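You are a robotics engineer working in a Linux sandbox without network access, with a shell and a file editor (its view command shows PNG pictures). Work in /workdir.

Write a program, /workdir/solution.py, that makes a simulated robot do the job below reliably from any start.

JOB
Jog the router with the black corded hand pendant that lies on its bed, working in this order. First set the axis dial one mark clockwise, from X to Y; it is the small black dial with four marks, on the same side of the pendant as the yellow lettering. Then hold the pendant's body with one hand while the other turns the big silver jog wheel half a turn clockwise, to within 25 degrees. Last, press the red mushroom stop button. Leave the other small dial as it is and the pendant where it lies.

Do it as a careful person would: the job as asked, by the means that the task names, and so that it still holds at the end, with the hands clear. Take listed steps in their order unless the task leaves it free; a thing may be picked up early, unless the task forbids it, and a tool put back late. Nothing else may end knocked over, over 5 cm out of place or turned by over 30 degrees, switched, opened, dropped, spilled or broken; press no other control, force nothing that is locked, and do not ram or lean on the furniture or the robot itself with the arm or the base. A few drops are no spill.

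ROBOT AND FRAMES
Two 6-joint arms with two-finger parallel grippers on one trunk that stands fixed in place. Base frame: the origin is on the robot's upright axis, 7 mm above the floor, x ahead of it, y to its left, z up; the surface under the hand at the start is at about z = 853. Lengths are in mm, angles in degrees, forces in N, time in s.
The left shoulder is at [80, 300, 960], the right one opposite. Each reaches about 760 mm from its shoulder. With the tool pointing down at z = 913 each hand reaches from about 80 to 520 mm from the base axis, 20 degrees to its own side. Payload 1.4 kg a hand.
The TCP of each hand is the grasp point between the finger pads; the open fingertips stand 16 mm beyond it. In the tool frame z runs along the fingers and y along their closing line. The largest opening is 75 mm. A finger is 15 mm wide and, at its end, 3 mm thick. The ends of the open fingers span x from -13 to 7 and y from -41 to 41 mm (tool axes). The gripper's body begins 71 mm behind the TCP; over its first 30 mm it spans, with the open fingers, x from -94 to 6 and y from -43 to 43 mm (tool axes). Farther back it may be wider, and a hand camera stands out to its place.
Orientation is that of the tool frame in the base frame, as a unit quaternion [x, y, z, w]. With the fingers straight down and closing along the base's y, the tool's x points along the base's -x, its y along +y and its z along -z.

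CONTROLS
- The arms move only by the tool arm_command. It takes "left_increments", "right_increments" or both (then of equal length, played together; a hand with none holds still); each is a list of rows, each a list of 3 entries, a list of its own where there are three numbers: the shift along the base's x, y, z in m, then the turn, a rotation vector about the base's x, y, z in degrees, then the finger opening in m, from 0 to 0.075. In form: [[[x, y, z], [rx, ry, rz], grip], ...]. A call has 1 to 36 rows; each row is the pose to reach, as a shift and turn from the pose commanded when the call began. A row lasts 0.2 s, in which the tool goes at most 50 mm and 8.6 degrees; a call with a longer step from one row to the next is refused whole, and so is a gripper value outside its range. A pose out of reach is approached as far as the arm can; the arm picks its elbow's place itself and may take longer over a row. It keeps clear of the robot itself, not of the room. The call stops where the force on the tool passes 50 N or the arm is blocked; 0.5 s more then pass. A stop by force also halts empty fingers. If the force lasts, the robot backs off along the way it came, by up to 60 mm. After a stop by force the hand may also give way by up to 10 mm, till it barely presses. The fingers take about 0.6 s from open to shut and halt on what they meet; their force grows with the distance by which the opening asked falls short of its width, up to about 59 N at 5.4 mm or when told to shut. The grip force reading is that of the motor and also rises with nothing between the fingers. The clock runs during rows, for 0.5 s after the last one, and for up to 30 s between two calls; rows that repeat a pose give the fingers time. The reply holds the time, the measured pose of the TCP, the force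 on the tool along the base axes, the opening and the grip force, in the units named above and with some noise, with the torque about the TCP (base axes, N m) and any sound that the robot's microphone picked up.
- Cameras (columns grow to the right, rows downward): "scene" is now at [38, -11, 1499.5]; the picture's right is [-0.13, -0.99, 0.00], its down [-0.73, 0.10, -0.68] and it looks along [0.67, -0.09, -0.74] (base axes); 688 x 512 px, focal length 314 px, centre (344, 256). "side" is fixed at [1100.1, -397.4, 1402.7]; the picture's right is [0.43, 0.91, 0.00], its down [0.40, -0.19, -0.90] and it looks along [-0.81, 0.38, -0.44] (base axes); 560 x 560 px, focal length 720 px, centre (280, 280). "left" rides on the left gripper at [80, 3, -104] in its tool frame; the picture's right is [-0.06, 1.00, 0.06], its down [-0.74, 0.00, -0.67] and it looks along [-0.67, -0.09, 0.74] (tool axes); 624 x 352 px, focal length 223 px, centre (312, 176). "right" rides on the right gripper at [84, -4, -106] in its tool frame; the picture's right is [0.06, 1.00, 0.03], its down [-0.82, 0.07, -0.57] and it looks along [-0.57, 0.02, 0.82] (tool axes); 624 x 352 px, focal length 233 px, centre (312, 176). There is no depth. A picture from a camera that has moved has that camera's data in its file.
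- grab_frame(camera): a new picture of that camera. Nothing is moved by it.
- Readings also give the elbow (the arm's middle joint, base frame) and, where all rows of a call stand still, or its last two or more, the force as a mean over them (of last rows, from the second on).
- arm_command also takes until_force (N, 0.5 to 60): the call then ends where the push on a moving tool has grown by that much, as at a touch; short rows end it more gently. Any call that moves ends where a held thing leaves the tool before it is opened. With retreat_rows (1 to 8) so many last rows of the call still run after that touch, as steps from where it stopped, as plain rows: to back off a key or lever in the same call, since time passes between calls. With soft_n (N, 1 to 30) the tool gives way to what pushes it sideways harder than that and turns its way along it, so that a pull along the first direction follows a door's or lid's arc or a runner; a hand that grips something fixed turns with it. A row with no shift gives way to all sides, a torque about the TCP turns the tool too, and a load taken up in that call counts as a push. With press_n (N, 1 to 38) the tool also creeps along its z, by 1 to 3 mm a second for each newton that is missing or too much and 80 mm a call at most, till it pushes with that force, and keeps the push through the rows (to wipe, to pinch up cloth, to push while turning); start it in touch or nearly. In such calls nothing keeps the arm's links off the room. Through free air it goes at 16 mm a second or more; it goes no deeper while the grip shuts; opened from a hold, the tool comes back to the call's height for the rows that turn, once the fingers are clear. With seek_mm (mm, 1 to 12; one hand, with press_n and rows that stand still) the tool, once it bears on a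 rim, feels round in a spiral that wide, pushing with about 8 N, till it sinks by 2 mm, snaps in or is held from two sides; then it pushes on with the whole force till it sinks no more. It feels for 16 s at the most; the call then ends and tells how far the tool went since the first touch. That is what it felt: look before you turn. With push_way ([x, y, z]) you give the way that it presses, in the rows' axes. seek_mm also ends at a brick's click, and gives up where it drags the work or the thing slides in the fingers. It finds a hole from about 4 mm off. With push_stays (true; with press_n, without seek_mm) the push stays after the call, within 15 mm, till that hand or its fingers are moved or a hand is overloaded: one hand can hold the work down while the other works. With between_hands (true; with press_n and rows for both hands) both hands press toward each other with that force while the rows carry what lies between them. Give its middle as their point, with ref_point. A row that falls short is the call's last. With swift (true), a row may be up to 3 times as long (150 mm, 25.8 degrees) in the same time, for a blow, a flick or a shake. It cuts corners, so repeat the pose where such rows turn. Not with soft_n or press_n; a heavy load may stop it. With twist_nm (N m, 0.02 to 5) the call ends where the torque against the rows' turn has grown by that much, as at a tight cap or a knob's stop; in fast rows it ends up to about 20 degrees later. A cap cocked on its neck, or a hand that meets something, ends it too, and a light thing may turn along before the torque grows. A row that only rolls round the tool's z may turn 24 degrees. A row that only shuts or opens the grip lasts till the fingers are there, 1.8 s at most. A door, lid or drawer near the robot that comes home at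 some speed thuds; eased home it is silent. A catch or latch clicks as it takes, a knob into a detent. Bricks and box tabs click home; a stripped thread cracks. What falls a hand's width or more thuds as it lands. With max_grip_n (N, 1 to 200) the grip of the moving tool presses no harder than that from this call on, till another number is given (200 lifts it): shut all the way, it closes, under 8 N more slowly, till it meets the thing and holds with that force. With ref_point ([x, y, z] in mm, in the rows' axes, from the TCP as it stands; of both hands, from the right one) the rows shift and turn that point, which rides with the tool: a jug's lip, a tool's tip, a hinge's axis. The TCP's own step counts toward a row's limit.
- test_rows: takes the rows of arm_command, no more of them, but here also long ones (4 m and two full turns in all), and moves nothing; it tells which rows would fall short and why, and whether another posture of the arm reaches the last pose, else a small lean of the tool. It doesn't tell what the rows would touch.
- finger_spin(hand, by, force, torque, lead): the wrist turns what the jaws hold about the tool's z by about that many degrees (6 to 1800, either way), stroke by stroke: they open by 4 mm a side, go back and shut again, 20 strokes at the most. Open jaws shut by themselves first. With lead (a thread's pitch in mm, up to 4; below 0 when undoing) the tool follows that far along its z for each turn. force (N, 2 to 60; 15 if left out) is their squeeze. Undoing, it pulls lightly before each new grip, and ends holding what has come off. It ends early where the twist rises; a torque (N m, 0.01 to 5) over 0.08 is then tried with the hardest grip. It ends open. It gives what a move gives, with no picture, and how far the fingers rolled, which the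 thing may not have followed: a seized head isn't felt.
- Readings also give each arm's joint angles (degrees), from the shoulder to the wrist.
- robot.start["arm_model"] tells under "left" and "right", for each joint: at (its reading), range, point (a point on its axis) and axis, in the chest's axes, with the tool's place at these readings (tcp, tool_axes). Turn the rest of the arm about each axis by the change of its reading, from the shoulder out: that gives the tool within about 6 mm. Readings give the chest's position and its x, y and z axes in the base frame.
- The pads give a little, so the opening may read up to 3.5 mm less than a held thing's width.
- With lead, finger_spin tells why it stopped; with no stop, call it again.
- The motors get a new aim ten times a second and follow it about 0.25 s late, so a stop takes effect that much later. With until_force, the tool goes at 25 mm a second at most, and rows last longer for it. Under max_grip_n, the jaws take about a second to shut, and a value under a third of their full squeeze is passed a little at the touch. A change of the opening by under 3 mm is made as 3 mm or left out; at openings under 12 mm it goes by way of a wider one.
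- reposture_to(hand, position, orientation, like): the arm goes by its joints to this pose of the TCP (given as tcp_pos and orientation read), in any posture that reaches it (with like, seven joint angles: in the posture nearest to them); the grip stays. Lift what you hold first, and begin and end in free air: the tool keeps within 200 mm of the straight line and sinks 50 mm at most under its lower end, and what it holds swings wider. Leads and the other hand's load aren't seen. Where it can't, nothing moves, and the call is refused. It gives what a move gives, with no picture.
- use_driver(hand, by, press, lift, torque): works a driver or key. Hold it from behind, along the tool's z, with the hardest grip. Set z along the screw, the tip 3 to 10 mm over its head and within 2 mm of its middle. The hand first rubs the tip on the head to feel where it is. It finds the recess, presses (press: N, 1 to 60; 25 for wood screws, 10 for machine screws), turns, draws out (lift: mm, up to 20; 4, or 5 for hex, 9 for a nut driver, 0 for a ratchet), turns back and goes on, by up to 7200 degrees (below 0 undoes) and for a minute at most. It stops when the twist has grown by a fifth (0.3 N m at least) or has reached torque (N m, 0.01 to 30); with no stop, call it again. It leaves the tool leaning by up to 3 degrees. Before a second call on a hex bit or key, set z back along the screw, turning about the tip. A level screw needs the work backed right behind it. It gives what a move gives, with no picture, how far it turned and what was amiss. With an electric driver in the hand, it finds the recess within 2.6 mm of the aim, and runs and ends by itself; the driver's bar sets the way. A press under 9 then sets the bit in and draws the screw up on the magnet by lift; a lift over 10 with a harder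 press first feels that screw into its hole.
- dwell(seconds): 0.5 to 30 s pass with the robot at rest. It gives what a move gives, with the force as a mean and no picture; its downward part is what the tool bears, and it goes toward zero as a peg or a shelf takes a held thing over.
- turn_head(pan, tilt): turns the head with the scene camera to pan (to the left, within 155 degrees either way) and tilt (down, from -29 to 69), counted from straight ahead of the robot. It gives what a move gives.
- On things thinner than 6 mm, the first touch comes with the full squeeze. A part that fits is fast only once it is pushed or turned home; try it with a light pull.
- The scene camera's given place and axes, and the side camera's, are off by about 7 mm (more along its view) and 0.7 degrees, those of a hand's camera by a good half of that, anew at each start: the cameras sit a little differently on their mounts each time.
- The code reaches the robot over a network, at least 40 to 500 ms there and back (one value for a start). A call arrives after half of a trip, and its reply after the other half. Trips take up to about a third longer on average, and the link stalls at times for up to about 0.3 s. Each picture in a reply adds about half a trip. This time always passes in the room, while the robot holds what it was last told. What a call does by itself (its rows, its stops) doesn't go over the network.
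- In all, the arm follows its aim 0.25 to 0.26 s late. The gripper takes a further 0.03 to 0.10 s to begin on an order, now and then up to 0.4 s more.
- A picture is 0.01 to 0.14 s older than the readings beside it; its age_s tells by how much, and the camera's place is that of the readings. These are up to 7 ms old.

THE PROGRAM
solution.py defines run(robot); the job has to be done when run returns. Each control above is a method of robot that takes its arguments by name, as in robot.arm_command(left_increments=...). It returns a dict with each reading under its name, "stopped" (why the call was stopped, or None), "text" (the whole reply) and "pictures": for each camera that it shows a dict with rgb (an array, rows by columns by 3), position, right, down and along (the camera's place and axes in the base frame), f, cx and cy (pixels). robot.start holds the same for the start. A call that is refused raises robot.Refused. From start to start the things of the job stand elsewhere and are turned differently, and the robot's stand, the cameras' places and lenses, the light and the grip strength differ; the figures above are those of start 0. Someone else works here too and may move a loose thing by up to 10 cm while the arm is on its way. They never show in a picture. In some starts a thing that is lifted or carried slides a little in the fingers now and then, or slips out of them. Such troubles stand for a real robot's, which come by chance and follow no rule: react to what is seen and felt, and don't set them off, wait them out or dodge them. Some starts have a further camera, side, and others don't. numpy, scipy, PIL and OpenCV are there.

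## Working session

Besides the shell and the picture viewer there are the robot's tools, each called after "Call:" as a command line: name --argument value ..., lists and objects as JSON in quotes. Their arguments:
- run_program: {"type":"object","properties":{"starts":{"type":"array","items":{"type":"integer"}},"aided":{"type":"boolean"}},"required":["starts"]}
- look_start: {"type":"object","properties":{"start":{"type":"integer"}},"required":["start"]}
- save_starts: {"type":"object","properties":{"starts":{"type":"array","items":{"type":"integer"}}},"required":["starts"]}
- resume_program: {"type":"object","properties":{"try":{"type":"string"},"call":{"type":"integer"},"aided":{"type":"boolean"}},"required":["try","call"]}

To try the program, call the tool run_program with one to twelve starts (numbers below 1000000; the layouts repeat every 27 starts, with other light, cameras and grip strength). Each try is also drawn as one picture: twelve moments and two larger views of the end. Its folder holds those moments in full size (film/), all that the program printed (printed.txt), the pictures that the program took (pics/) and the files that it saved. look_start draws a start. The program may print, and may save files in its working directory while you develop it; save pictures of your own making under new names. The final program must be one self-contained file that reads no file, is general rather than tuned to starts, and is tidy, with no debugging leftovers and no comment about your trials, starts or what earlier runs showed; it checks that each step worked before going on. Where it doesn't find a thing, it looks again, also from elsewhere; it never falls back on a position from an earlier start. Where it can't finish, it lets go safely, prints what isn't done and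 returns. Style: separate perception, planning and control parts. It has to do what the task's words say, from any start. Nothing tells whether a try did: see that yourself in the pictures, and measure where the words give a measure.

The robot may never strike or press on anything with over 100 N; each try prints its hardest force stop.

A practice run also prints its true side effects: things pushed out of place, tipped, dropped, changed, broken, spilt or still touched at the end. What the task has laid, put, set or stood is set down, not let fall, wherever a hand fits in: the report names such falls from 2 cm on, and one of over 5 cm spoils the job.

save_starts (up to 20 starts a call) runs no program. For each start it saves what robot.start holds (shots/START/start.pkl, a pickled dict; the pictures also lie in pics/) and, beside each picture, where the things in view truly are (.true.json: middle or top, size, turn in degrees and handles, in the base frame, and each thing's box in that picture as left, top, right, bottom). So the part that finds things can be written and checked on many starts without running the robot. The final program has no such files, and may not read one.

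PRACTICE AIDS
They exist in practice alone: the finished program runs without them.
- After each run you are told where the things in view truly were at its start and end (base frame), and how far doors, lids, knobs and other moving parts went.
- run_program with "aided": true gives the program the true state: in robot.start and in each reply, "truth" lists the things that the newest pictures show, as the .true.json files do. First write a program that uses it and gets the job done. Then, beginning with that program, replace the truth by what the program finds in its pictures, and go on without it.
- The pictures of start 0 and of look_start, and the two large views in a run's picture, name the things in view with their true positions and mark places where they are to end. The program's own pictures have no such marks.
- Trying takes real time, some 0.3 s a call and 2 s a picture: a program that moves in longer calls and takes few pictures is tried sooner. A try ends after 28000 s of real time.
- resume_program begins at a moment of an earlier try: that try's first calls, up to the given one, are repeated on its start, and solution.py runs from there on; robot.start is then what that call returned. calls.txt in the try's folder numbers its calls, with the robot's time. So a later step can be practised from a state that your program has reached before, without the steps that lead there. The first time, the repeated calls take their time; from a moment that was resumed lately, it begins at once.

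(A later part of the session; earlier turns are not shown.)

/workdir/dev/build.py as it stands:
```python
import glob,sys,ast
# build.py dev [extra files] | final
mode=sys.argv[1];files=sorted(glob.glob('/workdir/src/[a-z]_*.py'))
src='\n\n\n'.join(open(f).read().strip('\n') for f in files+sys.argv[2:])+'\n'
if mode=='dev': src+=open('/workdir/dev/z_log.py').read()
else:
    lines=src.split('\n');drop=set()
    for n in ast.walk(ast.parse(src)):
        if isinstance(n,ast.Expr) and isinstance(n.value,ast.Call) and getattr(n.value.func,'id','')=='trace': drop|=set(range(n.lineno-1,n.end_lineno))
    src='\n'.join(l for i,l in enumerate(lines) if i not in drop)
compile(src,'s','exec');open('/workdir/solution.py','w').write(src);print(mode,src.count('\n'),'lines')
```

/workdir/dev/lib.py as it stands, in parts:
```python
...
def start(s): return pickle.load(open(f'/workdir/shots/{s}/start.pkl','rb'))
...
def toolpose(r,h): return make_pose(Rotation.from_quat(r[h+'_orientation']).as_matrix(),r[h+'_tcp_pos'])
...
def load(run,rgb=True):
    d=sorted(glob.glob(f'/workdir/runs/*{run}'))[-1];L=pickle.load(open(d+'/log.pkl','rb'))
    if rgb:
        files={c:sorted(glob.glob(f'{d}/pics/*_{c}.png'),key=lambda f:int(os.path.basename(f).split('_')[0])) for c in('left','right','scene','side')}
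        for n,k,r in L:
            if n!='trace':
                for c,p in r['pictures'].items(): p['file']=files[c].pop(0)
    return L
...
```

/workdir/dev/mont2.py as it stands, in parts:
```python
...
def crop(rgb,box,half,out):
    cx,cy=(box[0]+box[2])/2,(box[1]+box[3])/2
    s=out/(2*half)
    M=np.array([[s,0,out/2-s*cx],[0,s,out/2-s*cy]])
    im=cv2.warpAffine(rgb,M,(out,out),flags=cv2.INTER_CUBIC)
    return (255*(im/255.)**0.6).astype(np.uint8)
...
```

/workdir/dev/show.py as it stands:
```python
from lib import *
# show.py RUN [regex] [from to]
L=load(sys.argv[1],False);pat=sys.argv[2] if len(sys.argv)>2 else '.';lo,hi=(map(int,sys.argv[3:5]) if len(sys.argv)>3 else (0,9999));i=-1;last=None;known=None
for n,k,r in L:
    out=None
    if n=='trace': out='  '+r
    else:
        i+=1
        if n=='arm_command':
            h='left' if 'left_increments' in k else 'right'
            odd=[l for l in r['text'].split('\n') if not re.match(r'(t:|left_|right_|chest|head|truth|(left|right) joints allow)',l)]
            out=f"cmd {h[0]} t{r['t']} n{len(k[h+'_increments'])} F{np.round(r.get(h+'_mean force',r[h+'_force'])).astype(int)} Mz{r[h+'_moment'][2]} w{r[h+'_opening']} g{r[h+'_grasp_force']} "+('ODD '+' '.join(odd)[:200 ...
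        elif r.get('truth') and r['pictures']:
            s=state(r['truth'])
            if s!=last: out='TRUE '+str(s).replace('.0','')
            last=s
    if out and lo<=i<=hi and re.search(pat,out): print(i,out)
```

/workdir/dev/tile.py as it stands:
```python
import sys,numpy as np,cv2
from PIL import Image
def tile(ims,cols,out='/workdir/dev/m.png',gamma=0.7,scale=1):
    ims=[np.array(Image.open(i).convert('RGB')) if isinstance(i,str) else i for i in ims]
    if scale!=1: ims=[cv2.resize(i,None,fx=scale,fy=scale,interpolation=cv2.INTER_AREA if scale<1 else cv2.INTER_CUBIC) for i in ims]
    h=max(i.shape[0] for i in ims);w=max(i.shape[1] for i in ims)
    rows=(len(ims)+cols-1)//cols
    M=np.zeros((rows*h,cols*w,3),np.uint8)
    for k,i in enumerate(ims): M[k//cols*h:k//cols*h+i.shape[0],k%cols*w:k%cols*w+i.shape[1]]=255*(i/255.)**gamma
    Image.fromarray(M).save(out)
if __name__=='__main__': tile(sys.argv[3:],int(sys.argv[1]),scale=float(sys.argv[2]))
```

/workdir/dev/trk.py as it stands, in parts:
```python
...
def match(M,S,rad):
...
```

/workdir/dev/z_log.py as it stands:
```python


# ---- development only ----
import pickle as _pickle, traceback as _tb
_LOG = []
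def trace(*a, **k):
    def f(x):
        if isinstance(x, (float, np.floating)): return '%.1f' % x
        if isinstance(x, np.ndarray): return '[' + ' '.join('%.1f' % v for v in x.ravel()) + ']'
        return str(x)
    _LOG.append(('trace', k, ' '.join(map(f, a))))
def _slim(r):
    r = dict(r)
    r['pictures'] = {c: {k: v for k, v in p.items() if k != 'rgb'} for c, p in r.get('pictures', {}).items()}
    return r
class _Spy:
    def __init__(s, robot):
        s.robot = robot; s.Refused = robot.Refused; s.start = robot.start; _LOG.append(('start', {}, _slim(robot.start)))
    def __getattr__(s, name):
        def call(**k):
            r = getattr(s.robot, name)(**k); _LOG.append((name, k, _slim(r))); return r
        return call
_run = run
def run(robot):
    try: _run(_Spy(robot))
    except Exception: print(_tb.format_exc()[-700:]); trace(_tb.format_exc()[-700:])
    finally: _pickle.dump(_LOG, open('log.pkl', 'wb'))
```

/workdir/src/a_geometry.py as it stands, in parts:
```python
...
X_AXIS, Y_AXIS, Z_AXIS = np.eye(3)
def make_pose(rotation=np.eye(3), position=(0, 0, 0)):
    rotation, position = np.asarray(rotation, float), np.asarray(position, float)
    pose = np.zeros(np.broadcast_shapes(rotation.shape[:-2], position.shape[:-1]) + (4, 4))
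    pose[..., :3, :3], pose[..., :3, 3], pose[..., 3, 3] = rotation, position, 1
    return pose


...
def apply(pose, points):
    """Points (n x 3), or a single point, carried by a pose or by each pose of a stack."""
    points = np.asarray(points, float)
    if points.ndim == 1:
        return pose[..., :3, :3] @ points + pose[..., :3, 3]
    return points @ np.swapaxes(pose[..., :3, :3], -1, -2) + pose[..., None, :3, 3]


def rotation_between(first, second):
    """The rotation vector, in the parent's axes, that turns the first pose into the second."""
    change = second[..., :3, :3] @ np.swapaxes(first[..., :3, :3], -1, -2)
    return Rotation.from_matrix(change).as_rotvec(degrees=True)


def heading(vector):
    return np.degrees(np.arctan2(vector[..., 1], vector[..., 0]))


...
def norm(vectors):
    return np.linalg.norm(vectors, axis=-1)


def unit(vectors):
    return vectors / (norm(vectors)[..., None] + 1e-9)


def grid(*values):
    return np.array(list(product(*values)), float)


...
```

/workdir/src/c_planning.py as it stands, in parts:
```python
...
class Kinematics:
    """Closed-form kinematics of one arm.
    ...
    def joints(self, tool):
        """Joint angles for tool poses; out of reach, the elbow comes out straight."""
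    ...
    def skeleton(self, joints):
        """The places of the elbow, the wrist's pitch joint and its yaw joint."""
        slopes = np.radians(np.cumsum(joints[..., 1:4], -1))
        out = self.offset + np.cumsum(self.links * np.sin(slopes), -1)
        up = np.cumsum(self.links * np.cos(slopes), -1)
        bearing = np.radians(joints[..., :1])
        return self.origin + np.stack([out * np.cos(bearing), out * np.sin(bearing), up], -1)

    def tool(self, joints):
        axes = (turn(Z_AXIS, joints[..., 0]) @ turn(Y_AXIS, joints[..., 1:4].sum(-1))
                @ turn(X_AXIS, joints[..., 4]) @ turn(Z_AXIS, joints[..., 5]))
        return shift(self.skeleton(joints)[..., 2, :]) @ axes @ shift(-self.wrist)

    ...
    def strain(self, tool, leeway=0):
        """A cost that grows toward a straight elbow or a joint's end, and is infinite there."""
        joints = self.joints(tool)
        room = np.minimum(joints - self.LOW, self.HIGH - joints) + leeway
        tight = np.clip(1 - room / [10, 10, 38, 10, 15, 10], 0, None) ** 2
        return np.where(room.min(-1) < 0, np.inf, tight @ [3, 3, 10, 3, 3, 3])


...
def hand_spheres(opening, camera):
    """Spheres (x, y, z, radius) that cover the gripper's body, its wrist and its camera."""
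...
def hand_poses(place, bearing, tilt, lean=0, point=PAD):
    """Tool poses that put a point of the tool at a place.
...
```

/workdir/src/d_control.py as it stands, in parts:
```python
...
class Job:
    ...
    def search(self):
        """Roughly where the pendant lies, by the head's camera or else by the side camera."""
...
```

Call:
run_program --starts '[3,24,1,7,10]' --aided true

```text
start 3: the program ran to its end; ended at 275 s after 129 calls; force stops 0; side effects: none; picture: runs/009_start3/film.png
truly, at the start (base frame, mm): axis selector dial middle [650.0, -93.0, 901.0], turned to -15.0 degrees (shut -45.0, open 45.0); jog pendant middle [636.0, -105.0, 871.0], turned -113.0 degrees; jog wheel middle [585.0, -84.0, 901.0], turned to -0.0 degrees (shut 0.0, open 360.0); emergency stop button middle [684.0, -126.0, 910.0], slid to 0.0 (shut 0.0, open 4.0); pendant cord middle [642.0, 172.0, 787.0]; step selector dial middle [637.0, -124.0, 901.0], turned to 0.0 degrees (shut -35.0, open 35.0); seat slat middle [705.0, -612.0, 858.0], turned 2.0 degrees
truly, at the end (base frame, mm): axis selector dial middle [651.0, -93.0, 901.0], turned to 15.0 degrees (shut -45.0, open 45.0); jog pendant middle [637.0, -105.0, 871.0], turned -112.0 degrees; jog wheel middle [585.0, -84.0, 901.0], turned to 182.6 degrees (shut 0.0, open 360.0); emergency stop button middle [685.0, -125.0, 906.0], slid to 4.5 (shut 0.0, open 4.0); step selector dial middle [638.0, -124.0, 901.0], turned to 0.0 degrees (shut -35.0, open 35.0); pendant cord middle [642.0, 172.0, 786.0]
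truly, parts that move: axis selector dial turns from -45 (shut) to 45 (open) degrees: -15 at the start, -15 to 15.7 on the way, 15 at the end; jog wheel turns from 0 (shut) to 360 (open) degrees: -0 at the start, -0 to 182.6 on the way, 182.6 at the end; emergency stop button slides from 0 (shut) to 4 (open) mm: 0 at the start, 0 to 4.5 on the way, 4.5 at the end; step selector dial turns from -35 (shut) to 35 (open) degrees: 0 at the start, 0 to 0 on the way, 0 at the end; primary mouse button slides from 0 (shut) to 2 (open) mm: -0 at the start, -0 to -0 on the way, -0 at the end; scroll wheel turns from 0 (shut) to 360 (open) degrees: 0 at the start, 0 to 0 on the way, 0 at the end; secondary mouse button slides from 0 (shut) to 2 (open) mm: -0 at the start, -0 to -0 on the way, -0 at the end; wooden clamp knob turns from -180 (shut) to 1800 (open) degrees: -128 at the start, -128 to -128 on the way, -128 at the end
Done: axis dial at Y, wheel turned by 184 degrees, stop button pressed.

start 24: the program ran to its end; ended at 2174 s after 1729 calls; force stops 0; side effects: none; picture: runs/009_start24/film.png
truly, at the start (base frame, mm): axis selector dial middle [667.0, 22.0, 909.0], turned to -15.0 degrees (shut -45.0, open 45.0); jog pendant middle [683.0, 30.0, 878.0], turned 56.0 degrees; jog wheel middle [728.0, -1.0, 908.0], turned to -0.0 degrees (shut 0.0, open 360.0); emergency stop button middle [640.0, 60.0, 917.0], slid to 0.0 (shut 0.0, open 4.0); pendant cord middle [742.0, 218.0, 809.0]; step selector dial middle [685.0, 49.0, 909.0], turned to -0.0 degrees (shut -35.0, open 35.0); brass setting block middle [809.0, 266.0, 869.0], turned -85.0 degrees
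truly, at the end (base frame, mm): axis selector dial middle [684.0, 37.0, 909.0], turned to 15.0 degrees (shut -45.0, open 45.0); jog pendant middle [700.0, 47.0, 878.0], turned 60.0 degrees; jog wheel middle [747.0, 19.0, 908.0], turned to 7.0 degrees (shut 0.0, open 360.0); emergency stop button middle [654.0, 73.0, 917.0], slid to 0.0 (shut 0.0, open 4.0); step selector dial middle [701.0, 65.0, 909.0], turned to 0.0 degrees (shut -35.0, open 35.0); pendant cord middle [744.0, 231.0, 805.0]; brass setting block middle [809.0, 266.0, 869.0], turned -85.0 degrees
truly, parts that move: axis selector dial turns from -45 (shut) to 45 (open) degrees: -15 at the start, -15.2 to 15 on the way, 15 at the end; jog wheel turns from 0 (shut) to 360 (open) degrees: -0 at the start, -1.4 to 8.4 on the way, 7 at the end; emergency stop button slides from 0 (shut) to 4 (open) mm: 0 at the start, 0 to 0 on the way, 0 at the end; step selector dial turns from -35 (shut) to 35 (open) degrees: -0 at the start, -0 to -0 on the way, 0 at the end; wooden clamp knob turns from -180 (shut) to 1800 (open) degrees: -128 at the start, -128 to -127.3 on the way, -127.3 at the end; wooden clamp arm turns from 0 (shut) to 80 (open) degrees: 0 at the start, 0 to 0 on the way, 0 at the end; secondary mouse button slides from 0 (shut) to 2 (open) mm: -0 at the start, -0 to -0 on the way, -0 at the end; spindle head slides from -70 (shut) to 75 (open) mm: -0 at the start, -0 to -0 on the way, -0 at the end
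Setback: the wheel does not follow the hand
Setback: the wheel does not follow the hand
Setback: the wheel does not follow the hand
Setback: no hand can reach the wheel
Setback: no hand can reach the housing while the other turns the wheel
Not done: half turn of the wheel, stop button

start 1: the program ran to its end; ended at 556 s after 316 calls; force stops 0; side effects: none; picture: runs/009_start1/film.png
truly, at the start (base frame, mm): axis selector dial middle [649.0, 87.0, 908.0], turned to -15.0 degrees (shut -45.0, open 45.0); jog pendant middle [668.0, 88.0, 878.0], turned 29.0 degrees; jog wheel middle [695.0, 40.0, 908.0], turned to 0.0 degrees (shut 0.0, open 360.0); emergency stop button middle [642.0, 134.0, 917.0], slid to 0.0 (shut 0.0, open 4.0); pendant cord middle [661.0, 210.0, 822.0]; step selector dial middle [678.0, 104.0, 908.0], turned to 0.0 degrees (shut -35.0, open 35.0); brass setting block middle [801.0, 294.0, 870.0], turned -87.0 degrees
truly, at the end (base frame, mm): axis selector dial middle [647.0, 86.0, 908.0], turned to 15.0 degrees (shut -45.0, open 45.0); jog pendant middle [665.0, 87.0, 878.0], turned 30.0 degrees; jog wheel middle [694.0, 39.0, 908.0], turned to 174.5 degrees (shut 0.0, open 360.0); emergency stop button middle [639.0, 133.0, 913.0], slid to 4.5 (shut 0.0, open 4.0); pendant cord middle [660.0, 210.0, 822.0]; step selector dial middle [675.0, 103.0, 908.0], turned to 0.0 degrees (shut -35.0, open 35.0); brass setting block middle [801.0, 294.0, 870.0], turned -87.0 degrees
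truly, parts that move: axis selector dial turns from -45 (shut) to 45 (open) degrees: -15 at the start, -15 to 15 on the way, 15 at the end; jog wheel turns from 0 (shut) to 360 (open) degrees: 0 at the start, -0.1 to 174.5 on the way, 174.5 at the end; emergency stop button slides from 0 (shut) to 4 (open) mm: 0 at the start, 0 to 4.5 on the way, 4.5 at the end; step selector dial turns from -35 (shut) to 35 (open) degrees: 0 at the start, 0 to 0 on the way, 0 at the end; wooden clamp knob turns from -180 (shut) to 1800 (open) degrees: -128 at the start, -128 to -128 on the way, -128 at the end; primary mouse button slides from 0 (shut) to 2 (open) mm: -0 at the start, -0 to -0 on the way, -0 at the end; secondary mouse button slides from 0 (shut) to 2 (open) mm: -0 at the start, -0 to -0 on the way, -0 at the end; wooden clamp arm turns from 0 (shut) to 80 (open) degrees: 0 at the start, 0 to 0 on the way, 0 at the end
Setback: the left hand does not get to its place
Setback: the left hand does not get to its place
Setback: the right camera has lost sight of the pendant
Done: axis dial at Y, wheel turned by 176 degrees, stop button pressed.

start 7: the program ran to its end; ended at 216 s after 113 calls; force stops 0; side effects: none; picture: runs/009_start7/film.png
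truly, at the start (base frame, mm): axis selector dial middle [635.0, -47.0, 900.0], turned to -15.0 degrees (shut -45.0, open 45.0); jog pendant middle [617.0, -43.0, 870.0], turned -164.0 degrees; jog wheel middle [602.0, 10.0, 900.0], turned to 0.0 degrees (shut 0.0, open 360.0); emergency stop button middle [631.0, -93.0, 909.0], slid to 0.0 (shut 0.0, open 4.0); pendant cord middle [645.0, 278.0, 740.0]; step selector dial middle [603.0, -55.0, 900.0], turned to 0.0 degrees (shut -35.0, open 35.0); brass setting block middle [790.0, 262.0, 862.0], turned -89.0 degrees
truly, at the end (base frame, mm): axis selector dial middle [635.0, -49.0, 900.0], turned to 8.7 degrees (shut -45.0, open 45.0); jog pendant middle [616.0, -45.0, 870.0], turned -164.0 degrees; jog wheel middle [601.0, 9.0, 900.0], turned to 176.3 degrees (shut 0.0, open 360.0); emergency stop button middle [631.0, -95.0, 905.0], slid to 4.5 (shut 0.0, open 4.0); step selector dial middle [603.0, -58.0, 900.0], turned to 0.0 degrees (shut -35.0, open 35.0); pendant cord middle [645.0, 279.0, 740.0]; brass setting block middle [790.0, 262.0, 862.0], turned -89.0 degrees
truly, parts that move: axis selector dial turns from -45 (shut) to 45 (open) degrees: -15 at the start, -15.1 to 8.7 on the way, 8.7 at the end; jog wheel turns from 0 (shut) to 360 (open) degrees: 0 at the start, 0 to 177 on the way, 176.3 at the end; emergency stop button slides from 0 (shut) to 4 (open) mm: 0 at the start, 0 to 4.5 on the way, 4.5 at the end; step selector dial turns from -35 (shut) to 35 (open) degrees: 0 at the start, 0 to 0 on the way, 0 at the end; secondary mouse button slides from 0 (shut) to 2 (open) mm: -0 at the start, -0 to -0 on the way, -0 at the end; scroll wheel turns from 0 (shut) to 360 (open) degrees: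 0 at the start, 0 to 0 on the way, 0 at the end; primary mouse button slides from 0 (shut) to 2 (open) mm: -0 at the start, -0 to -0 on the way, -0 at the end; wooden clamp knob turns from -180 (shut) to 1800 (open) degrees: -128 at the start, -128 to -128 on the way, -128 at the end
Done: axis dial at Y, wheel turned by 178 degrees, stop button pressed.

start 10: the program ran to its end; ended at 494 s after 299 calls; force stops 0; side effects: pendant was pushed out of place; picture: runs/009_start10/film.png
truly, at the start (base frame, mm): axis selector dial middle [489.0, -114.0, 902.0], turned to -15.0 degrees (shut -45.0, open 45.0); jog pendant middle [482.0, -132.0, 872.0], turned -84.0 degrees; jog wheel middle [427.0, -137.0, 901.0], turned to -0.0 degrees (shut 0.0, open 360.0); emergency stop button middle [534.0, -126.0, 910.0], slid to 0.0 (shut 0.0, open 4.0); step selector dial middle [492.0, -147.0, 902.0], turned to 0.0 degrees (shut -35.0, open 35.0); pendant cord middle [514.0, 87.0, 805.0]; brass setting block middle [756.0, 101.0, 862.0], turned -95.0 degrees
truly, at the end (base frame, mm): axis selector dial middle [537.0, -139.0, 902.0], turned to 15.0 degrees (shut -45.0, open 45.0); jog pendant middle [530.0, -156.0, 872.0], turned -86.0 degrees; jog wheel middle [475.0, -160.0, 901.0], turned to 0.2 degrees (shut 0.0, open 360.0); emergency stop button middle [582.0, -153.0, 910.0], slid to 0.0 (shut 0.0, open 4.0); step selector dial middle [539.0, -172.0, 902.0], turned to 0.0 degrees (shut -35.0, open 35.0); pendant cord middle [533.0, 84.0, 803.0]; brass setting block middle [756.0, 101.0, 862.0], turned -95.0 degrees
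truly, parts that move: axis selector dial turns from -45 (shut) to 45 (open) degrees: -15 at the start, -15 to 15.6 on the way, 15 at the end; jog wheel turns from 0 (shut) to 360 (open) degrees: -0 at the start, -0 to 0.2 on the way, 0.2 at the end; emergency stop button slides from 0 (shut) to 4 (open) mm: 0 at the start, 0 to 0 on the way, 0 at the end; step selector dial turns from -35 (shut) to 35 (open) degrees: 0 at the start, 0 to 0 on the way, 0 at the end; wooden clamp knob turns from -180 (shut) to 1800 (open) degrees: -128 at the start, -128 to -128 on the way, -128 at the end; wooden clamp arm turns from 0 (shut) to 80 (open) degrees: 0 at the start, 0 to 0 on the way, 0 at the end; primary mouse button slides from 0 (shut) to 2 (open) mm: -0 at the start, -0 to -0 on the way, -0 at the end; spindle head slides from -70 (shut) to 75 (open) mm: -0 at the start, -0 to -0 on the way, -0 at the end
Setback: the left hand does not get to its place
Setback: the left hand does not get to its place
Setback: the right hand does not get to its place
Setback: the left hand does not get to its place
While letting go: the right arm was stopped: stopped in row 13 (right hand): the arm was blocked (hand on the other arm); the commanded pose is now the measured one
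Setback: the left camera has lost sight of the pendant
Not done: half turn of the wheel, stop button
```

```bash
cd /workdir/dev; python3 show.py 009_start24 'TRUE|REACH|top|WHEEL|swing|SETB' 60 170 | cut -c1-100 | grep -v 'TRUE (None' | head -48;  python3 show.py 009_start24 'WHEEL =' | awk '{printf "%s/%s ", $4,$5}'
```

```text
62 TRUE ([683, 31, 878], 55, 0, 15, -0, -0, 0)
64   WHEEL 0 354.0 12.1 [-244.1 86.8 137.6]
66   WHEEL 0 18.0 11.9 [-253.5 48.3 129.4]
66   WHEEL = -4.0 356.0
68   REACH right 0 19.3 68.0 [19.6 62.9 30.9 17.0 -18.5 -6.0]
78 TRUE ([683, 31, 878], 55, 0, 15, 0, -0.2, 0)
78   top True [0.9 1.8 0.8]
79   swing 20.0 [0.2 -0.5 -0.2] [-0.3 0.2 -0.3] 13.9 36.8
80 TRUE ([683, 31, 878], 55, 0, 15, 0, -0.1, 0)
80   top True [2.3 4.3 0.9]
85   WHEEL 15.3 356.0 11.9 [-240.0 91.7 137.5]
87   WHEEL 15.3 34.0 11.3 [-256.8 45.0 135.0]
87   WHEEL = 6.0 352.0
89   REACH right 0 18.8 68.0 [19.5 63.2 30.3 17.4 -18.5 -5.9]
101 TRUE ([683, 31, 878], 55, 0, 15, 0, -0.2, 0)
103   top True [-3.3 1.0 0.3]
104   swing 20.0 [-0.1 1.2 -0.6] [-0.8 0.2 0.0] 13.9 37.4
105   top True [-2.8 7.6 0.5]
110   WHEEL 25.6 354.0 12.1 [-241.5 95.2 138.0]
112   WHEEL 25.6 356.0 11.8 [-252.2 45.3 140.2]
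112   WHEEL = -4.0 356.0
114   REACH right 0 19.4 68.0 [19.4 63.4 29.9 17.4 -18.9 -6.0]
122 TRUE ([683, 31, 878], 55, 0, 15, 0, -0.3, 0)
124 TRUE ([683, 32, 878], 55, 0, 15, 0, -0.5, 0)
124   top True [0.3 1.9 0.9]
125   swing 20.0 [-0.2 -0.3 -0.2] [-0.3 0.6 0.0] 13.8 36.2
126   top True [1.4 5.1 1.0]
131 TRUE ([683, 31, 878], 55, 0, 15, 0, -0.5, 0)
131   WHEEL 15.6 356.0 12.5 [-242.6 92.1 135.9]
133   WHEEL 15.6 20.0 11.1 [-253.1 41.5 138.7]
133   WHEEL = 20.0 2.0
135   REACH right 0 17.3 68.0 [18.4 63.7 29.1 19.1 -24.3 -8.6]
145 TRUE ([683, 32, 878], 55, 0, 15, 0, -0.2, 0)
147   top True [-0.7 0.1 0.3]
148   swing 20.0 [-1.0 -0.1 -0.6] [-0.3 0.9 0.1] 20.1 40.2
149 TRUE ([683, 32, 878], 55, 0, 15, 0, 0.1, 0)
149   top True [-2.3 4.6 0.4]
154 TRUE ([683, 32, 878], 55, 0, 15, 0, 0, 0)
154   WHEEL 39.7 350.0 11.3 [-239.0 96.0 138.9]
156   WHEEL 39.7 352.0 11.5 [-254.0 46.7 140.4]
156   WHEEL = -10.0 350.0
158   REACH right 0 20.1 68.0 [19.4 63.7 29.3 17.9 -19.2 -6.1]
168   top True [1.5 0.9 0.3]
169   swing 20.0 [-0.6 1.4 -0.1] [-0.5 -0.1 0.2] 13.9 36.5
170   top True [1.2 6.1 0.8]
-4.0/356.0 6.0/352.0 -4.0/356.0 20.0/2.0 -10.0/350.0 10.0/352.0 30.0/2.0 -4.0/356.0 8.0/352.0 -0.0/0.0 26.0/350.0 -10.0/350.0 4.0/350.0 30.0/352.0 34.0/350.0 2.0/2.0 24.0/352.0 32.0/354.0 -6.0/354.0 12.0/20.0 30.0/12.0 4.0/4.0 26.0/2.0 -6.0/354.0 14.0/30.0 28.0/18.0 2.0/2.0 22.0/0.0 4.0/4.0 24.0/30.0 -4.0/356.0 10.0/356.0 26.0/0.0 36.0/0.0 -4.0/356.0 12.0/10.0 28.0/352.0 28.0/28.0 24.0/24.0 34.0/8.0 4.0/4.0 20.0/20.0 32.0/358.0 24.0/24.0 8.0/8.0 18.0/2.0 32.0/354.0 36.0/6.0 2.0/2.0 12.0/10.0 30.0/4.0 4.0/4.0 14.0/6.0 30.0/356.0 42.0/12.0 8.0/8.0 14.0/8.0 24.0/16.0 4.0/4.0 16.0/8.0 36.0/12.0 46.0/14.0 10.0/10.0 16.0/4.0 32.0/12.0 54.0/0.0 10.0/10.0 14.0/0.0 32.0/32.0 10.0/10.0 
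```

```bash
cd /workdir/dev; cat > an6.py <<'E'
from lib import *
np.set_printoptions(precision=2)
for d in sorted(x for p in sys.argv[1].split(',') for x in glob.glob(f'/workdir/runs/{p}')):
    L=[(k,r) for n,k,r in load(os.path.basename(d),False) if n=='arm_command'];o=[]
    for (k0,a),(k,b) in zip(L,L[1:]):
        h='left' if 'left_increments' in k else 'right'
        if 43<a[h+'_opening']<48 and b[h+'_opening']>60 and a[h+'_grasp_force']>5: o.append((rotation_between(toolpose(a,h),toolpose(b,h))[2],a[h+'_moment'][2],b[h+'_moment'][2]))
    if o: print(os.path.basename(d),len(o),np.median(o,0),np.std(o,0))
E
python3 an6.py '006*,007*,008*,009*'; python3 show.py 009_start7 'TRUE|REACH|grip|dial|DIAL|swing' 0 50 | cut -c1-100; python3 show.py 009_start10 'TRUE|REACH|grip|SETB|ODD' | cut -c1-100 | head -50
```

```text
006_start2 3 [-0.5   0.05  0.08] [0.26 0.04 0.04]
007_start0 3 [-0.32  0.08  0.05] [0.21 0.02 0.01]
007_start17 3 [-0.44  0.04  0.06] [0.25 0.02 0.01]
007_start22 4 [-0.45  0.1   0.1 ] [0.29 0.02 0.02]
007_start8 10 [0.   0.06 0.  ] [0.19 0.02 0.03]
008_start0 3 [-0.29  0.06  0.08] [0.18 0.01 0.01]
008_start1 10 [0.17 0.1  0.  ] [0.09 0.03 0.02]
008_start22 5 [-0.84  0.11  0.08] [0.26 0.02 0.01]
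008_start3 6 [-0.12  0.06  0.06] [0.48 0.03 0.03]
009_start1 10 [0.   0.08 0.02] [0.48 0.03 0.04]
009_start3 5 [-0.23  0.05  0.07] [0.36 0.02 0.04]
009_start7 3 [-0.25  0.1   0.09] [0.21 0.   0.  ]
0 TRUE ([617, -43, 870], -164, 0, -15, 0, 0, 0)
11   DIAL -15.0 -23.0 3.5 -17.0
14   DIAL -15.0 -19.0 8.4 -17.0
17   REACH right 19.0 6.1 48.3 [21.6 50.7 43.6 39.0 -12.9 -18.2]
26   grip right 19.0 22.0
28   swing 12.0 [-0.8 -1.4 -1.2] [1.5 -0.4 -0.6] 20.8 46.1
29 TRUE ([617, -43, 870], -164, 0, -12.5, 0, 0, 0)
29   dial -5.3 0.1
30   swing 20.7 [1.1 0.4 -0.2] [-0.1 0.6 0.4] 20.7 39.8
31 TRUE ([615, -43, 870], -165, 0, 6.7, 0, 0, 0)
31   dial 14.7 0.9
36   DIAL 14.7 7.0 5.3 13.0
39   DIAL 14.7 3.0 7.4 13.0
42   REACH right 9.4 6.7 44.9 [12.3 47.9 53.7 34.7 -9.7 5.6]
0 TRUE ([482, -132, 872], -84, 0, -15, 0, -0, 0)
17   REACH right 7.0 0.1 20.0 [22.2 38.4 52.6 72.8 -1.8 4.6]
26   grip right 7.0 8.1
29 TRUE ([482, -131, 872], -84, 0, -3.4, -0, -0, 0)
30 cmd r t54.1 n8 F[-6 -3  0] Mz0.05 w8.1 g44.2 ODD heard: click
31 TRUE ([482, -131, 872], -84, 0, 15.6, -0, -0, 0)
42   REACH right 72.0 1.0 20.0 [19.8 50.7 39.5 73.0 3.6 15.8]
48 TRUE ([482, -131, 872], -84, 0, 15.5, -0, -0, 0)
51   grip right 72.0 71.8
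55 TRUE ([482, -131, 872], -84, 0, 15.4, 0, 0, 0)
56 cmd l t101.6 n11 F[ 5 -7  3] Mz-0.08 w75.1 g0.0 ODD left hand out of reach, approached as far as 
58 cmd l t103.0 n10 F[ 1 -3  1] Mz-0.09 w75.1 g0.1 ODD left hand out of reach, approached as far as 
59 TRUE ([482, -131, 872], -84, 0, 15.3, 0, 0, 0)
59   REACH left 46.4 7.1 66.0 [-63.8 47.0 53.3 41.7 -58.5 -52.0]
60 cmd l t104.8 n15 F[ 2 -2  1] Mz-0.01 w69.9 g0.2 ODD left hand out of reach, approached as far as 
62 cmd l t106.8 n26 F[0 1 0] Mz-0.04 w69.9 g0.0 ODD left hand out of reach, approached as far as the
64 TRUE ([482, -131, 872], -84, 0, 15.2, 0, 0, 0)
65 cmd l t117.4 n36 F[-4  1  2] Mz0.01 w69.9 g0.1 ODD left hand out of reach, approached as far as t
66 cmd l t118.5 n13 F[-6  5 -1] Mz0.0 w69.9 g0.1 ODD left hand out of reach, approached as far as th
67 cmd l t126.3 n36 F[ 1 -4  2] Mz0.01 w69.9 g0.0 ODD the left forearm leant on something, up to 7 N
69 TRUE ([485, -138, 872], -85, 0, 15.1, 0, 0, 0)
70 cmd l t134.5 n36 F[-2  4 -2] Mz0.01 w69.9 g0.2 ODD left hand out of reach, approached as far as t
71 cmd l t135.3 n32 F[-2  4 -2] Mz-0.04 w69.9 g0.1 ODD left hand out of reach, approached as far as 
73   SETBACK the left hand does not get to its place
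79 TRUE ([485, -136, 872], -85, 0, 15, 0, 0, 0)
87   REACH right 72.0 0.8 20.0 [19.0 50.2 40.7 71.6 3.6 15.9]
98   grip right 72.0 72.1
100 TRUE ([485, -137, 872], -85, 0, 15, 0, 0, 0)
103 cmd l t200.7 n11 F[ 2 -2  1] Mz-0.02 w75.1 g0.0 ODD left hand out of reach, approached as far as
105 cmd l t202.3 n9 F[ 3 -4  1] Mz-0.09 w75.1 g0.1 ODD left hand out of reach, approached as far as 
106   REACH left 46.4 11.7 68.0 [-58.7 32.5 87.6 -6.8 -31.4 -16.8]
107 cmd l t203.7 n12 F[ 4 -4  2] Mz-0.02 w69.9 g0.0 ODD left hand out of reach, approached as far as
109 cmd l t205.9 n26 F[0 2 0] Mz-0.02 w69.9 g0.0 ODD left hand out of reach, approached as far as th
112 cmd l t215.7 n36 F[-4  7 -2] Mz0.06 w69.9 g0.1 ODD left hand out of reach, approached as far as 
113 cmd l t216.4 n10 F[-4  6 -2] Mz0.05 w69.9 g0.1 ODD left hand out of reach, approached as far as 
114 cmd l t224.1 n35 F[ 1 -2  0] Mz-0.03 w69.9 g0.0 ODD the left forearm leant on something, up to 5
115 TRUE ([488, -141, 872], -86, 0, 15, -0, 0, 0)
116 cmd l t231.1 n36 F[-3  3 -1] Mz-0.03 w69.9 g0.0 ODD left hand out of reach, approached as far as
117 cmd l t231.9 n30 F[-2  4 -1] Mz-0.01 w69.9 g0.0 ODD left hand out of reach, approached as far as
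119   SETBACK the left hand does not get to its place
133   REACH right 72.0 0.9 20.0 [18.3 50.5 40.2 71.7 3.4 16.0]
149   SETBACK the right hand does not get to its place
152 TRUE ([489, -141, 872], -86, 0, 15, -0, -0, 0)
160   REACH right 72.0 3.9 20.0 [18.2 50.4 40.2 71.5 3.4 16.0]
177   grip right 72.0 72.1
182 cmd l t350.1 n11 F[0 1 1] Mz-0.12 w75.1 g0.0 ODD left hand out of reach, approached as far as th
184 cmd l t351.8 n10 F[2 0 0] Mz-0.08 w75.1 g0.1 ODD left hand out of reach, approached as far as th
185   REACH left 0 17.5 70.0 [-61.0 31.6 87.8 -6.1 -37.6 -18.9]
186 cmd l t353.7 n12 F[ 1 -2  0] Mz-0.04 w25.7 g0.0 ODD left hand out of reach, approached as far as
189 TRUE ([491, -142, 872], -86, 0, 15, 0, 0, 0)
```

```bash
cd /workdir/dev; python3 - <<'E'
from lib import *
L=[x for x in load('009_start10',False) if x[0]!='trace']
for i in (54,56,58,60,62,67,101,103):
    r=L[i][2];print(i,r['left_joint angles'],r['left_tcp_pos'],r['left_elbow'],[l[:400] for l in r['text'].split('\n') if not re.match(r'(t:|left_|right_|chest|head|truth)',l)] if i in(56,67) else '')
print(L[56][2]['right_joint angles'],L[56][2]['right_tcp_pos'])
E
python3 show.py 009_start10 'travel' 54 62; ls ../runs/009_start10/film | head -20; python3 - <<'E'
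from PIL import Image
import glob
f=sorted(glob.glob('/workdir/runs/009_start10/film/*'));a=Image.open('/workdir/runs/009_start10/film.png');print(a.size);a.crop((0,0,a.size[0],a.size[1]*2//5)).save('/workdir/dev/m.png')
E
```

```text
54 [42.4, 21.7, 0.0, 74.4, 49.4, 71.7, -21.5] [381.0, -42.8, 1020.5] [147.2, 221.1, 1205.0] 
56 [57.7, 21.6, 0.0, 81.0, 45.2, 100.9, 21.6] [320.9, -82.9, 985.4] [123.0, 201.2, 1205.0] ['left hand out of reach, approached as far as the arm can: row 9 (row 9: the arm would meet the other arm; short by 4.0 mm and 2.0 degrees)', "left joints allow a turn about the tool's z of: [0.0, -90.0]"]
58 [57.7, 21.6, 0.0, 81.1, 45.2, 101.1, 21.6] [320.9, -82.2, 984.4] [123.0, 201.2, 1205.0] 
60 [57.6, 21.6, 0.0, 81.1, 45.2, 101.0, 21.6] [321.1, -82.1, 984.3] [123.0, 201.2, 1205.0] 
62 [57.5, 21.6, 0.0, 81.4, 43.8, 101.3, 21.8] [324.8, -85.0, 985.1] [123.0, 201.2, 1205.0] 
67 [79.0, 4.4, 0.0, 82.1, 74.0, 101.2, 20.9] [138.1, -13.3, 1058.2] [68.0, 261.0, 1222.9] ["left joints allow a turn about the tool's z of: [150.0, -100.0]", 'the left forearm leant on something, up to 7 N']
101 [42.7, 22.8, 0.0, 73.1, 49.2, 72.3, -21.1] [384.4, -47.6, 1019.3] [150.1, 217.1, 1202.9] 
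103 [57.5, 23.0, 0.0, 79.4, 45.5, 100.6, 20.0] [324.7, -86.2, 983.7] [126.0, 196.2, 1203.0] 
[19.3, 50.8, 0.0, 52.6, 58.4, 93.4, 15.5] [542.1, -128.9, 886.2]
54   travel left [1.5 -2.1 1.9]
56   travel left [-5.7 -2.6 -4.4]
58   travel left [-32.0 -45.8 10.6]
60   travel left [103.0 -60.9 -14.0]
00_0s.png
01_29s.png
02_52s.png
03_76s.png
04_105s.png
05_143s.png
06_189s.png
07_240s.png
08_285s.png
09_336s.png
10_415s.png
11_494s.png
(1280, 1000)
```

View /workdir/dev/m.png

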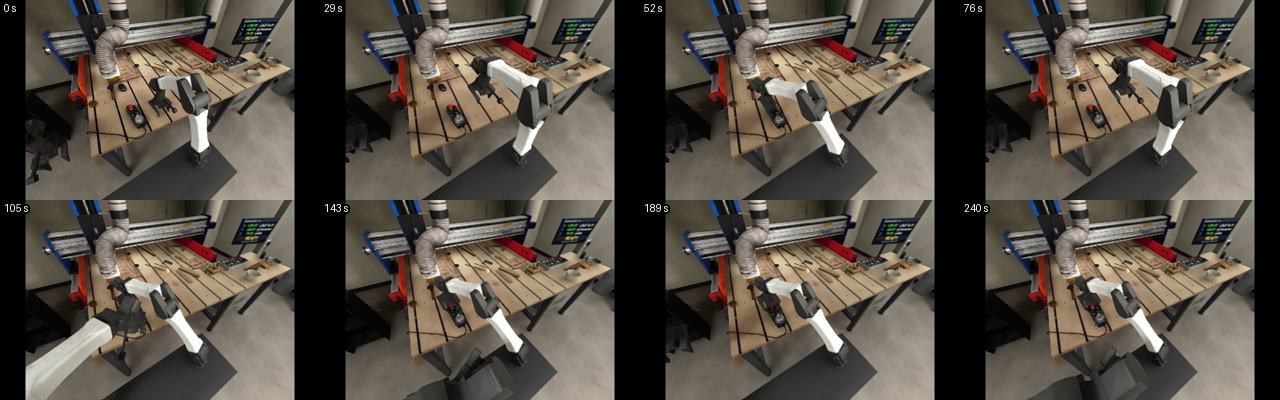

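```bash
cd /workdir; cat > dev/x_guard.py <<'E'
def run(robot):
    import re
    st=robot.start;K={h:Kinematics(st,h) for h in('left','right')}
    T={h:make_pose(Rotation.from_quat(st[h+'_orientation']).as_matrix(),st[h+'_tcp_pos']) for h in K}
    def rows(h,qs): return [[((p-T[h])[:3,3]/1000).tolist(),rotation_between(T[h],p).tolist(),.075] for p in K[h].tool(np.array(qs))]
    R=np.random.default_rng(1);out=[]
    def pick(h,c):
        while True:
            p=hand_poses(c,heading(c-K[h].origin)+R.uniform(-60,60),R.uniform(0,66))
            if np.isfinite(K[h].strain(p)) and K[h].joints(p)[2]>30: return K[h].joints(p)
            c=c*[.995,.99,1]
    for n in range(260):
        c=np.array([R.uniform(450,650),R.uniform(-150,120),890]);qr=pick('right',c)
        ql=pick('left',c+[R.uniform(-260,30),R.uniform(-140,20),R.uniform(10,130)])
        l0=K['left'].joints(T['left']);ls=[l0]*4+list(np.linspace(l0,ql,21)[1:]);rs=list(np.linspace(K['right'].joints(T['right']),qr,5)[1:])+[qr]*20
        try: r=robot.test_rows(left_increments=rows('left',ls),right_increments=rows('right',rs))
        except robot.Refused as e: print(e);continue
        if n<3: print({k:str(v)[:450] for k,v in r.items()})
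        out.append((ls,rs,r['text']))
    _pickle.dump(out,open('guard.pkl','wb'))
E
python3 dev/build.py dev dev/x_guard.py
```

```text
dev 1324 lines
```

Call:
run_program --starts '[10]' --aided true

```text
start 10: the program ran to its end; ended at 28 s after 260 calls; force stops 0; side effects: none; picture: runs/010_start10/film.png
truly, at the start (base frame, mm): axis selector dial middle [489.0, -114.0, 902.0], turned to -15.0 degrees (shut -45.0, open 45.0); jog pendant middle [482.0, -132.0, 872.0], turned -84.0 degrees; jog wheel middle [427.0, -137.0, 901.0], turned to -0.0 degrees (shut 0.0, open 360.0); emergency stop button middle [534.0, -126.0, 910.0], slid to 0.0 (shut 0.0, open 4.0); step selector dial middle [492.0, -147.0, 902.0], turned to 0.0 degrees (shut -35.0, open 35.0); pendant cord middle [514.0, 87.0, 805.0]; brass setting block middle [756.0, 101.0, 862.0], turned -95.0 degrees
truly, at the end (base frame, mm): axis selector dial middle [489.0, -114.0, 902.0], turned to -15.0 degrees (shut -45.0, open 45.0); jog pendant middle [482.0, -132.0, 872.0], turned -84.0 degrees; jog wheel middle [427.0, -137.0, 901.0], turned to -0.0 degrees (shut 0.0, open 360.0); emergency stop button middle [534.0, -126.0, 910.0], slid to 0.0 (shut 0.0, open 4.0); step selector dial middle [492.0, -147.0, 902.0], turned to 0.0 degrees (shut -35.0, open 35.0); pendant cord middle [514.0, 87.0, 805.0]; brass setting block middle [756.0, 101.0, 862.0], turned -95.0 degrees
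truly, parts that move: axis selector dial turns from -45 (shut) to 45 (open) degrees: -15 at the start, -15 to -15 on the way, -15 at the end; jog wheel turns from 0 (shut) to 360 (open) degrees: -0 at the start, -0 to -0 on the way, -0 at the end; emergency stop button slides from 0 (shut) to 4 (open) mm: 0 at the start, 0 to 0 on the way, 0 at the end; step selector dial turns from -35 (shut) to 35 (open) degrees: 0 at the start, 0 to 0 on the way, 0 at the end
er posture of the arm reaches the last pose)', 'left hand would fall short': 'row 11, 12, 13, 14, 15, 16, 17, 18, 19, 20, 21, 22, 23, 24 (row 11: the arm would meet the other arm; short by 4.0 mm and 1.0 degrees; another posture of the arm reaches the last pose)', 'truth': "[{'name': 'axis selector dial', 'centre': [489.0, -114.0, 902.0], 'handles': [[489.0, -114.0, 907.0]], 'moves': 'turns', 'axis': [0.0, 0.0, -1.0], 'pivot': [489.0, -114.0, 891.0], 'now': -15.0, 'shut_open': [-45.0, 45.0]}, {'name': 'jog pendant', 'centre': [482.0, -132.0, 872.0], 'size': [72.0, 215.0, 38.0], 'yaw': -84.0, 'tilt': 0, 'foot_top_z': [853.0, 891.0]}, {'name': 'jog wheel', 'centre': [427.0, -137.0, 901.0], 'handles': [[441.0, -136.0, ", 'pictures': '{}'}
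{'stopped': 'None', 'text': 'left hand would fall short: row 15, 16, 17, 18, 19, 20, 21, 22, 23, 24 (row 15: the arm would meet the other arm; short by 10.0 mm and 3.0 degrees; another posture of the arm reaches the last pose)', 'left hand would fall short': 'row 15, 16, 17, 18, 19, 20, 21, 22, 23, 24 (row 15: the arm would meet the other arm; short by 10.0 mm and 3.0 degrees; another posture of the arm reaches the last pose)', 'truth': "[{'name': 'axis selector dial', 'centre': [489.0, -114.0, 902.0], 'handles': [[489.0, -114.0, 907.0]], 'moves': 'turns', 'axis': [0.0, 0.0, -1.0], 'pivot': [489.0, -114.0, 891.0], 'now': -15.0, 'shut_open': [-45.0, 45.0]}, {'name': 'jog pendant', 'centre': [482.0, -132.0, 872.0], 'size': [72.0, 215.0, 38.0], 'yaw': -84.0, 'tilt': 0, 'foot_top_z': [853.0, 891.0]}, {'name': 'jog wheel', 'centre': [427.0, -137.0, 901.0], 'handles': [[441.0, -136.0, ", 'pictures': '{}'}
{'stopped': 'None', 'text': 'left hand would fall short: row 24 (row 24: the arm would meet the other arm; short by 24.0 mm and 2.0 degrees; another posture of the arm reaches the last pose)', 'left hand would fall short': 'row 24 (row 24: the arm would meet the other arm; short by 24.0 mm and 2.0 degrees; another posture of the arm reaches the last pose)', 'truth': "[{'name': 'axis selector dial', 'centre': [489.0, -114.0, 902.0], 'handles': [[489.0, -114.0, 907.0]], 'moves': 'turns', 'axis': [0.0, 0.0, -1.0], 'pivot': [489.0, -114.0, 891.0], 'now': -15.0, 'shut_open': [-45.0, 45.0]}, {'name': 'jog pendant', 'centre': [482.0, -132.0, 872.0], 'size': [72.0, 215.0, 38.0], 'yaw': -84.0, 'tilt': 0, 'foot_top_z': [853.0, 891.0]}, {'name': 'jog wheel', 'centre': [427.0, -137.0, 901.0], 'handles': [[441.0, -136.0, ", 'pictures': '{}'}
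```

```bash
cd /workdir/dev; cat > an7.py <<'E'
from lib import *
from collections import Counter
st=start(10);K={h:Kinematics(st,h) for h in('left','right')};G=pickle.load(open('/workdir/runs/010_start10/guard.pkl','rb'));B=[];F=[];C=Counter()
for ls,rs,t in G:
    m=re.search(r'left hand would fall short.*?\(row (\d+): (.*?); short by ([\d.]+) mm',t);C[(m.group(2) if m else t[:50],'right hand would' in t)]+=1
    if 'right hand would' in t: continue
    if not m: F.append((ls[-1],rs[-1]));continue
    if 'other arm' in m.group(2):
        i=int(m.group(1))-1;d=norm((K['left'].tool(ls[i])-K['left'].tool(ls[i-1]))[:3,3]);B.append((ls[i]+(ls[i-1]-ls[i])*float(m.group(3))/d,rs[-1]))
print(C,len(B),len(F))
def pts(h,q):
    T=K[h].tool(q);return np.concatenate([K[h].skeleton(q),apply(T,[[-44,0,-90],[0,0,0],[84,0,-106]])],-2)
def seg(a,b,c,d):
    t=np.linspace(0,1,25)[:,None];P=a[:,None]+t*(b-a)[:,None];Q=c[:,None]+t*(d-c)[:,None];return norm(P[:,:,None]-Q[:,None]).min((1,2))
B=np.array(B);F=np.array(F);l,r=pts('left',B[:,0]),pts('right',B[:,1]);names={'fore':(0,1),'link':(1,2),'wrist':(2,3),'w-tcp':(2,4),'tcp':(4,4),'cam':(5,5)}
for a,(i,j) in names.items(): print(a,*[f"{b} {np.percentile(seg(l[:,i],l[:,j],r[:,k],r[:,m]),[0,3,10,25]).round().astype(int)}" for b,(k,m) in names.items()])
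E
python3 an7.py
```

```text
Counter({('the arm would meet the other arm', False): 208, ('every row is in reach', False): 52}) 208 52
fore fore [141 153 160 170] link [139 148 155 166] wrist [139 152 161 176] w-tcp [139 152 161 176] tcp [239 256 271 287] cam [186 224 261 275]
link fore [120 126 137 147] link [103 112 120 128] wrist [ 97 110 118 128] w-tcp [103 111 120 129] tcp [170 185 200 217] cam [133 165 200 216]
wrist fore [ 98 117 125 138] link [ 84  96 102 109] wrist [50 63 78 94] w-tcp [63 77 85 99] tcp [ 99 116 135 150] cam [ 84 127 150 168]
w-tcp fore [114 122 133 143] link [ 75  97 105 112] wrist [22 37 59 82] w-tcp [ 7 26 43 69] tcp [ 8 38 58 85] cam [ 51  78 101 122]
tcp fore [125 141 167 196] link [ 75  99 122 139] wrist [22 41 72 92] w-tcp [ 8 26 43 69] tcp [ 8 38 58 85] cam [ 51  80 103 123]
cam fore [148 174 198 216] link [ 97 130 153 183] wrist [ 83 114 141 167] w-tcp [ 68 110 134 161] tcp [ 92 131 158 193] cam [115 130 155 170]
```

```bash
cd /workdir/dev; sed -i '$d' an7.py; cat >> an7.py <<'E'
from scipy.optimize import least_squares
def chain(h,q,x):
    e,p,y=np.moveaxis(K[h].skeleton(q),1,0);T=K[h].tool(q);t=np.linspace(0,1,12)[:,None];line=lambda a,b:a[:,None]+t*(b-a)[:,None]
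    u=unit(p-e);v=unit(y-p);side=unit(np.cross(Z_AXIS,p-K[h].origin));n=np.cross(u,side);m=np.cross(v,side)
    return np.concatenate([line(e+x[0]*n,p+x[1]*u+x[2]*n),line(p+x[3]*v+x[4]*m,y+x[5]*v+x[4]*m),line(apply(T,[x[6],0,x[7]]),apply(T,[x[8],0,x[9]]))],1),np.repeat(x[10:13],12)
def room(x,B):
    a,ra=chain('left',B[:,0],x);b,rb=chain('right',B[:,1],x);return (norm(a[:,:,None]-b[:,None])-ra[:,None]-rb).min((1,2))
R=np.random.default_rng(0);res=[]
for i in range(8):
    x0=np.array([0,0,0,0,0,0,-44,-166,-44,-110,70,52,35.])+R.normal(size=13)*10*(i>0);f=least_squares(lambda x:np.r_[room(x,B),np.minimum(room(x,F),0)],x0,loss='soft_l1',f_scale=3,max_nfev=40);res.append((f.cost,f.x))
for c,x in sorted(res,key=lambda r:r[0])[:3]: print(round(c),x,np.percentile(room(x,B),[0,5,25,50,75,95,100]),room(x,F).min())
E
time python3 an7.py
```

```text
Counter({('the arm would meet the other arm', False): 208, ('every row is in reach', False): 52}) 208 52
5107 [  10.7    3.6   21.9   13.1    4.   -10.7  -59.3 -139.1  -39.8 -103.2   77.    63.7   49.5] [-32.2 -21.6  -8.1   0.2   8.8  19.7  56.6] -15.250974699352994
5108 [  13.9   27.    26.3   29.6   36.1   11.6   -1.  -194.5  -59.1  -82.1   65.9   45.2   34.4] [-45.8 -20.3  -6.8   0.3   9.7  21.3  47.2] -21.049743609473516
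5109 [   8.     6.1   18.9   -5.9    5.1  -13.4  -59.5 -138.6  -36.7 -101.6   76.2   63.9   49.7] [-33.2 -21.2  -7.9   0.4   9.7  19.8  54.8] -15.0583465862493
real	0m42.664s
user	0m35.370s
sys	0m7.444s
```

```bash
cd /workdir/dev; sed '/^R=np.random/,$d' an7.py > an8.py; cat >> an8.py <<'E'
from scipy.optimize import minimize
x=np.array([10.7,3.6,21.9,13.1,4.,-10.7,-59.3,-139.1,-39.8,-103.2,77.,63.7,49.5])
def mine(B,fore=40,link=48):
    o=[]
    for k,h in enumerate(K):
        T=K[h].tool(B[:,k]);sp=np.vstack([hand_spheres(75,np.array([84,0,-106.])),grid([0],[-41,41],[5,-15,-35],[12])]);bl=np.array([[1,0,0],[.8,.2,0],[.6,.4,0],[.4,.6,0],[.2,.8,0],[0,1,0],[0,.5,.5],[0,0,1]])
        o.append((np.concatenate([apply(T,sp[:,:3]),bl@K[h].skeleton(B[:,k])],1),np.r_[sp[:,3],[0]*8]))
    d=norm(o[0][0][:,:,None]-o[1][0][:,None])-o[0][1][:,None]-o[1][1];return np.c_[d[:,:-8,:-8].min((1,2)),np.minimum(d[:,:-8,-8:].min((1,2)),d[:,-8:,:-8].min((1,2))),d[:,-8:,-8:].min((1,2))]
M=mine(B);print(np.percentile(M,[0,5,25,50,75,95,100],axis=0).T)
for d in sorted(glob.glob('/workdir/runs/00[789]*')):
    Q=[];bad=None
    for n,k,r in load(os.path.basename(d),False):
        if n=='arm_command':
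            Q.append([K[h].joints(toolpose(r,h)) for h in K])
            if 'other arm' in r['text']: bad=1;break
    Q=np.array(Q[-1:] if bad else Q);print(os.path.basename(d),bad,room(x,Q).min().round(),mine(Q).min(0).round(),end=' | ')
i=np.argsort(-room(x,B))[:6];print();print(np.c_[B[i,0],B[i,1],M[i]].round().astype(int))
E
python3 an8.py
```

```text
Counter({('the arm would meet the other arm', False): 208, ('every row is in reach', False): 52}) 208 52
[[-43.6 -29.5 -20.   -9.3   3.5  37.7 132.1]
 [ 29.4  35.   41.3  48.5  65.6  87.2  96.1]
 [103.1 115.3 128.  141.6 156.9 180.6 226.9]]
007_start0 None 80.0 [ 44. 137. 221.] | 007_start17 None 77.0 [ -3. 107. 239.] | 007_start22 None 57.0 [ 29. 136. 179.] | 007_start8 None -31.0 [ -3.  77. 124.] | 008_start0 None 82.0 [ 42. 142. 222.] | 008_start1 None 83.0 [ 28. 120. 245.] | 008_start22 None 64.0 [ 31. 113. 188.] | 008_start24 None 76.0 [ 11. 115. 230.] | 008_start3 None 40.0 [-16.  79. 210.] | 009_start1 None 103.0 [ 44. 135. 255.] | 009_start10 1 19.0 [ 88.  67. 170.] | 009_start24 None 44.0 [ -5.  83. 183.] | 009_start3 None 42.0 [  1.  72. 184.] | 009_start7 None 67.0 [ 45. 125. 204.] | 
[[-34  33  47  72  19  26  34  17 115 -14  10   5  -3  84 227]
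 [-15  24  78  47  23  14  42  43  55  62  42  62  30  89 186]
 [-32  34  66  29  17   8  25  27  92   8  15  11 -10  57 180]
 [-56  40  50  55 -36 -31   6  58  39  52 -58 -54 108  85 169]
 [-35  48  40  35  28  14  15  32  88   2 -12  -8 -15  42 198]
 [-25  39  59  46  17  13  29  42  74   9  43  26  16  49 172]]
```

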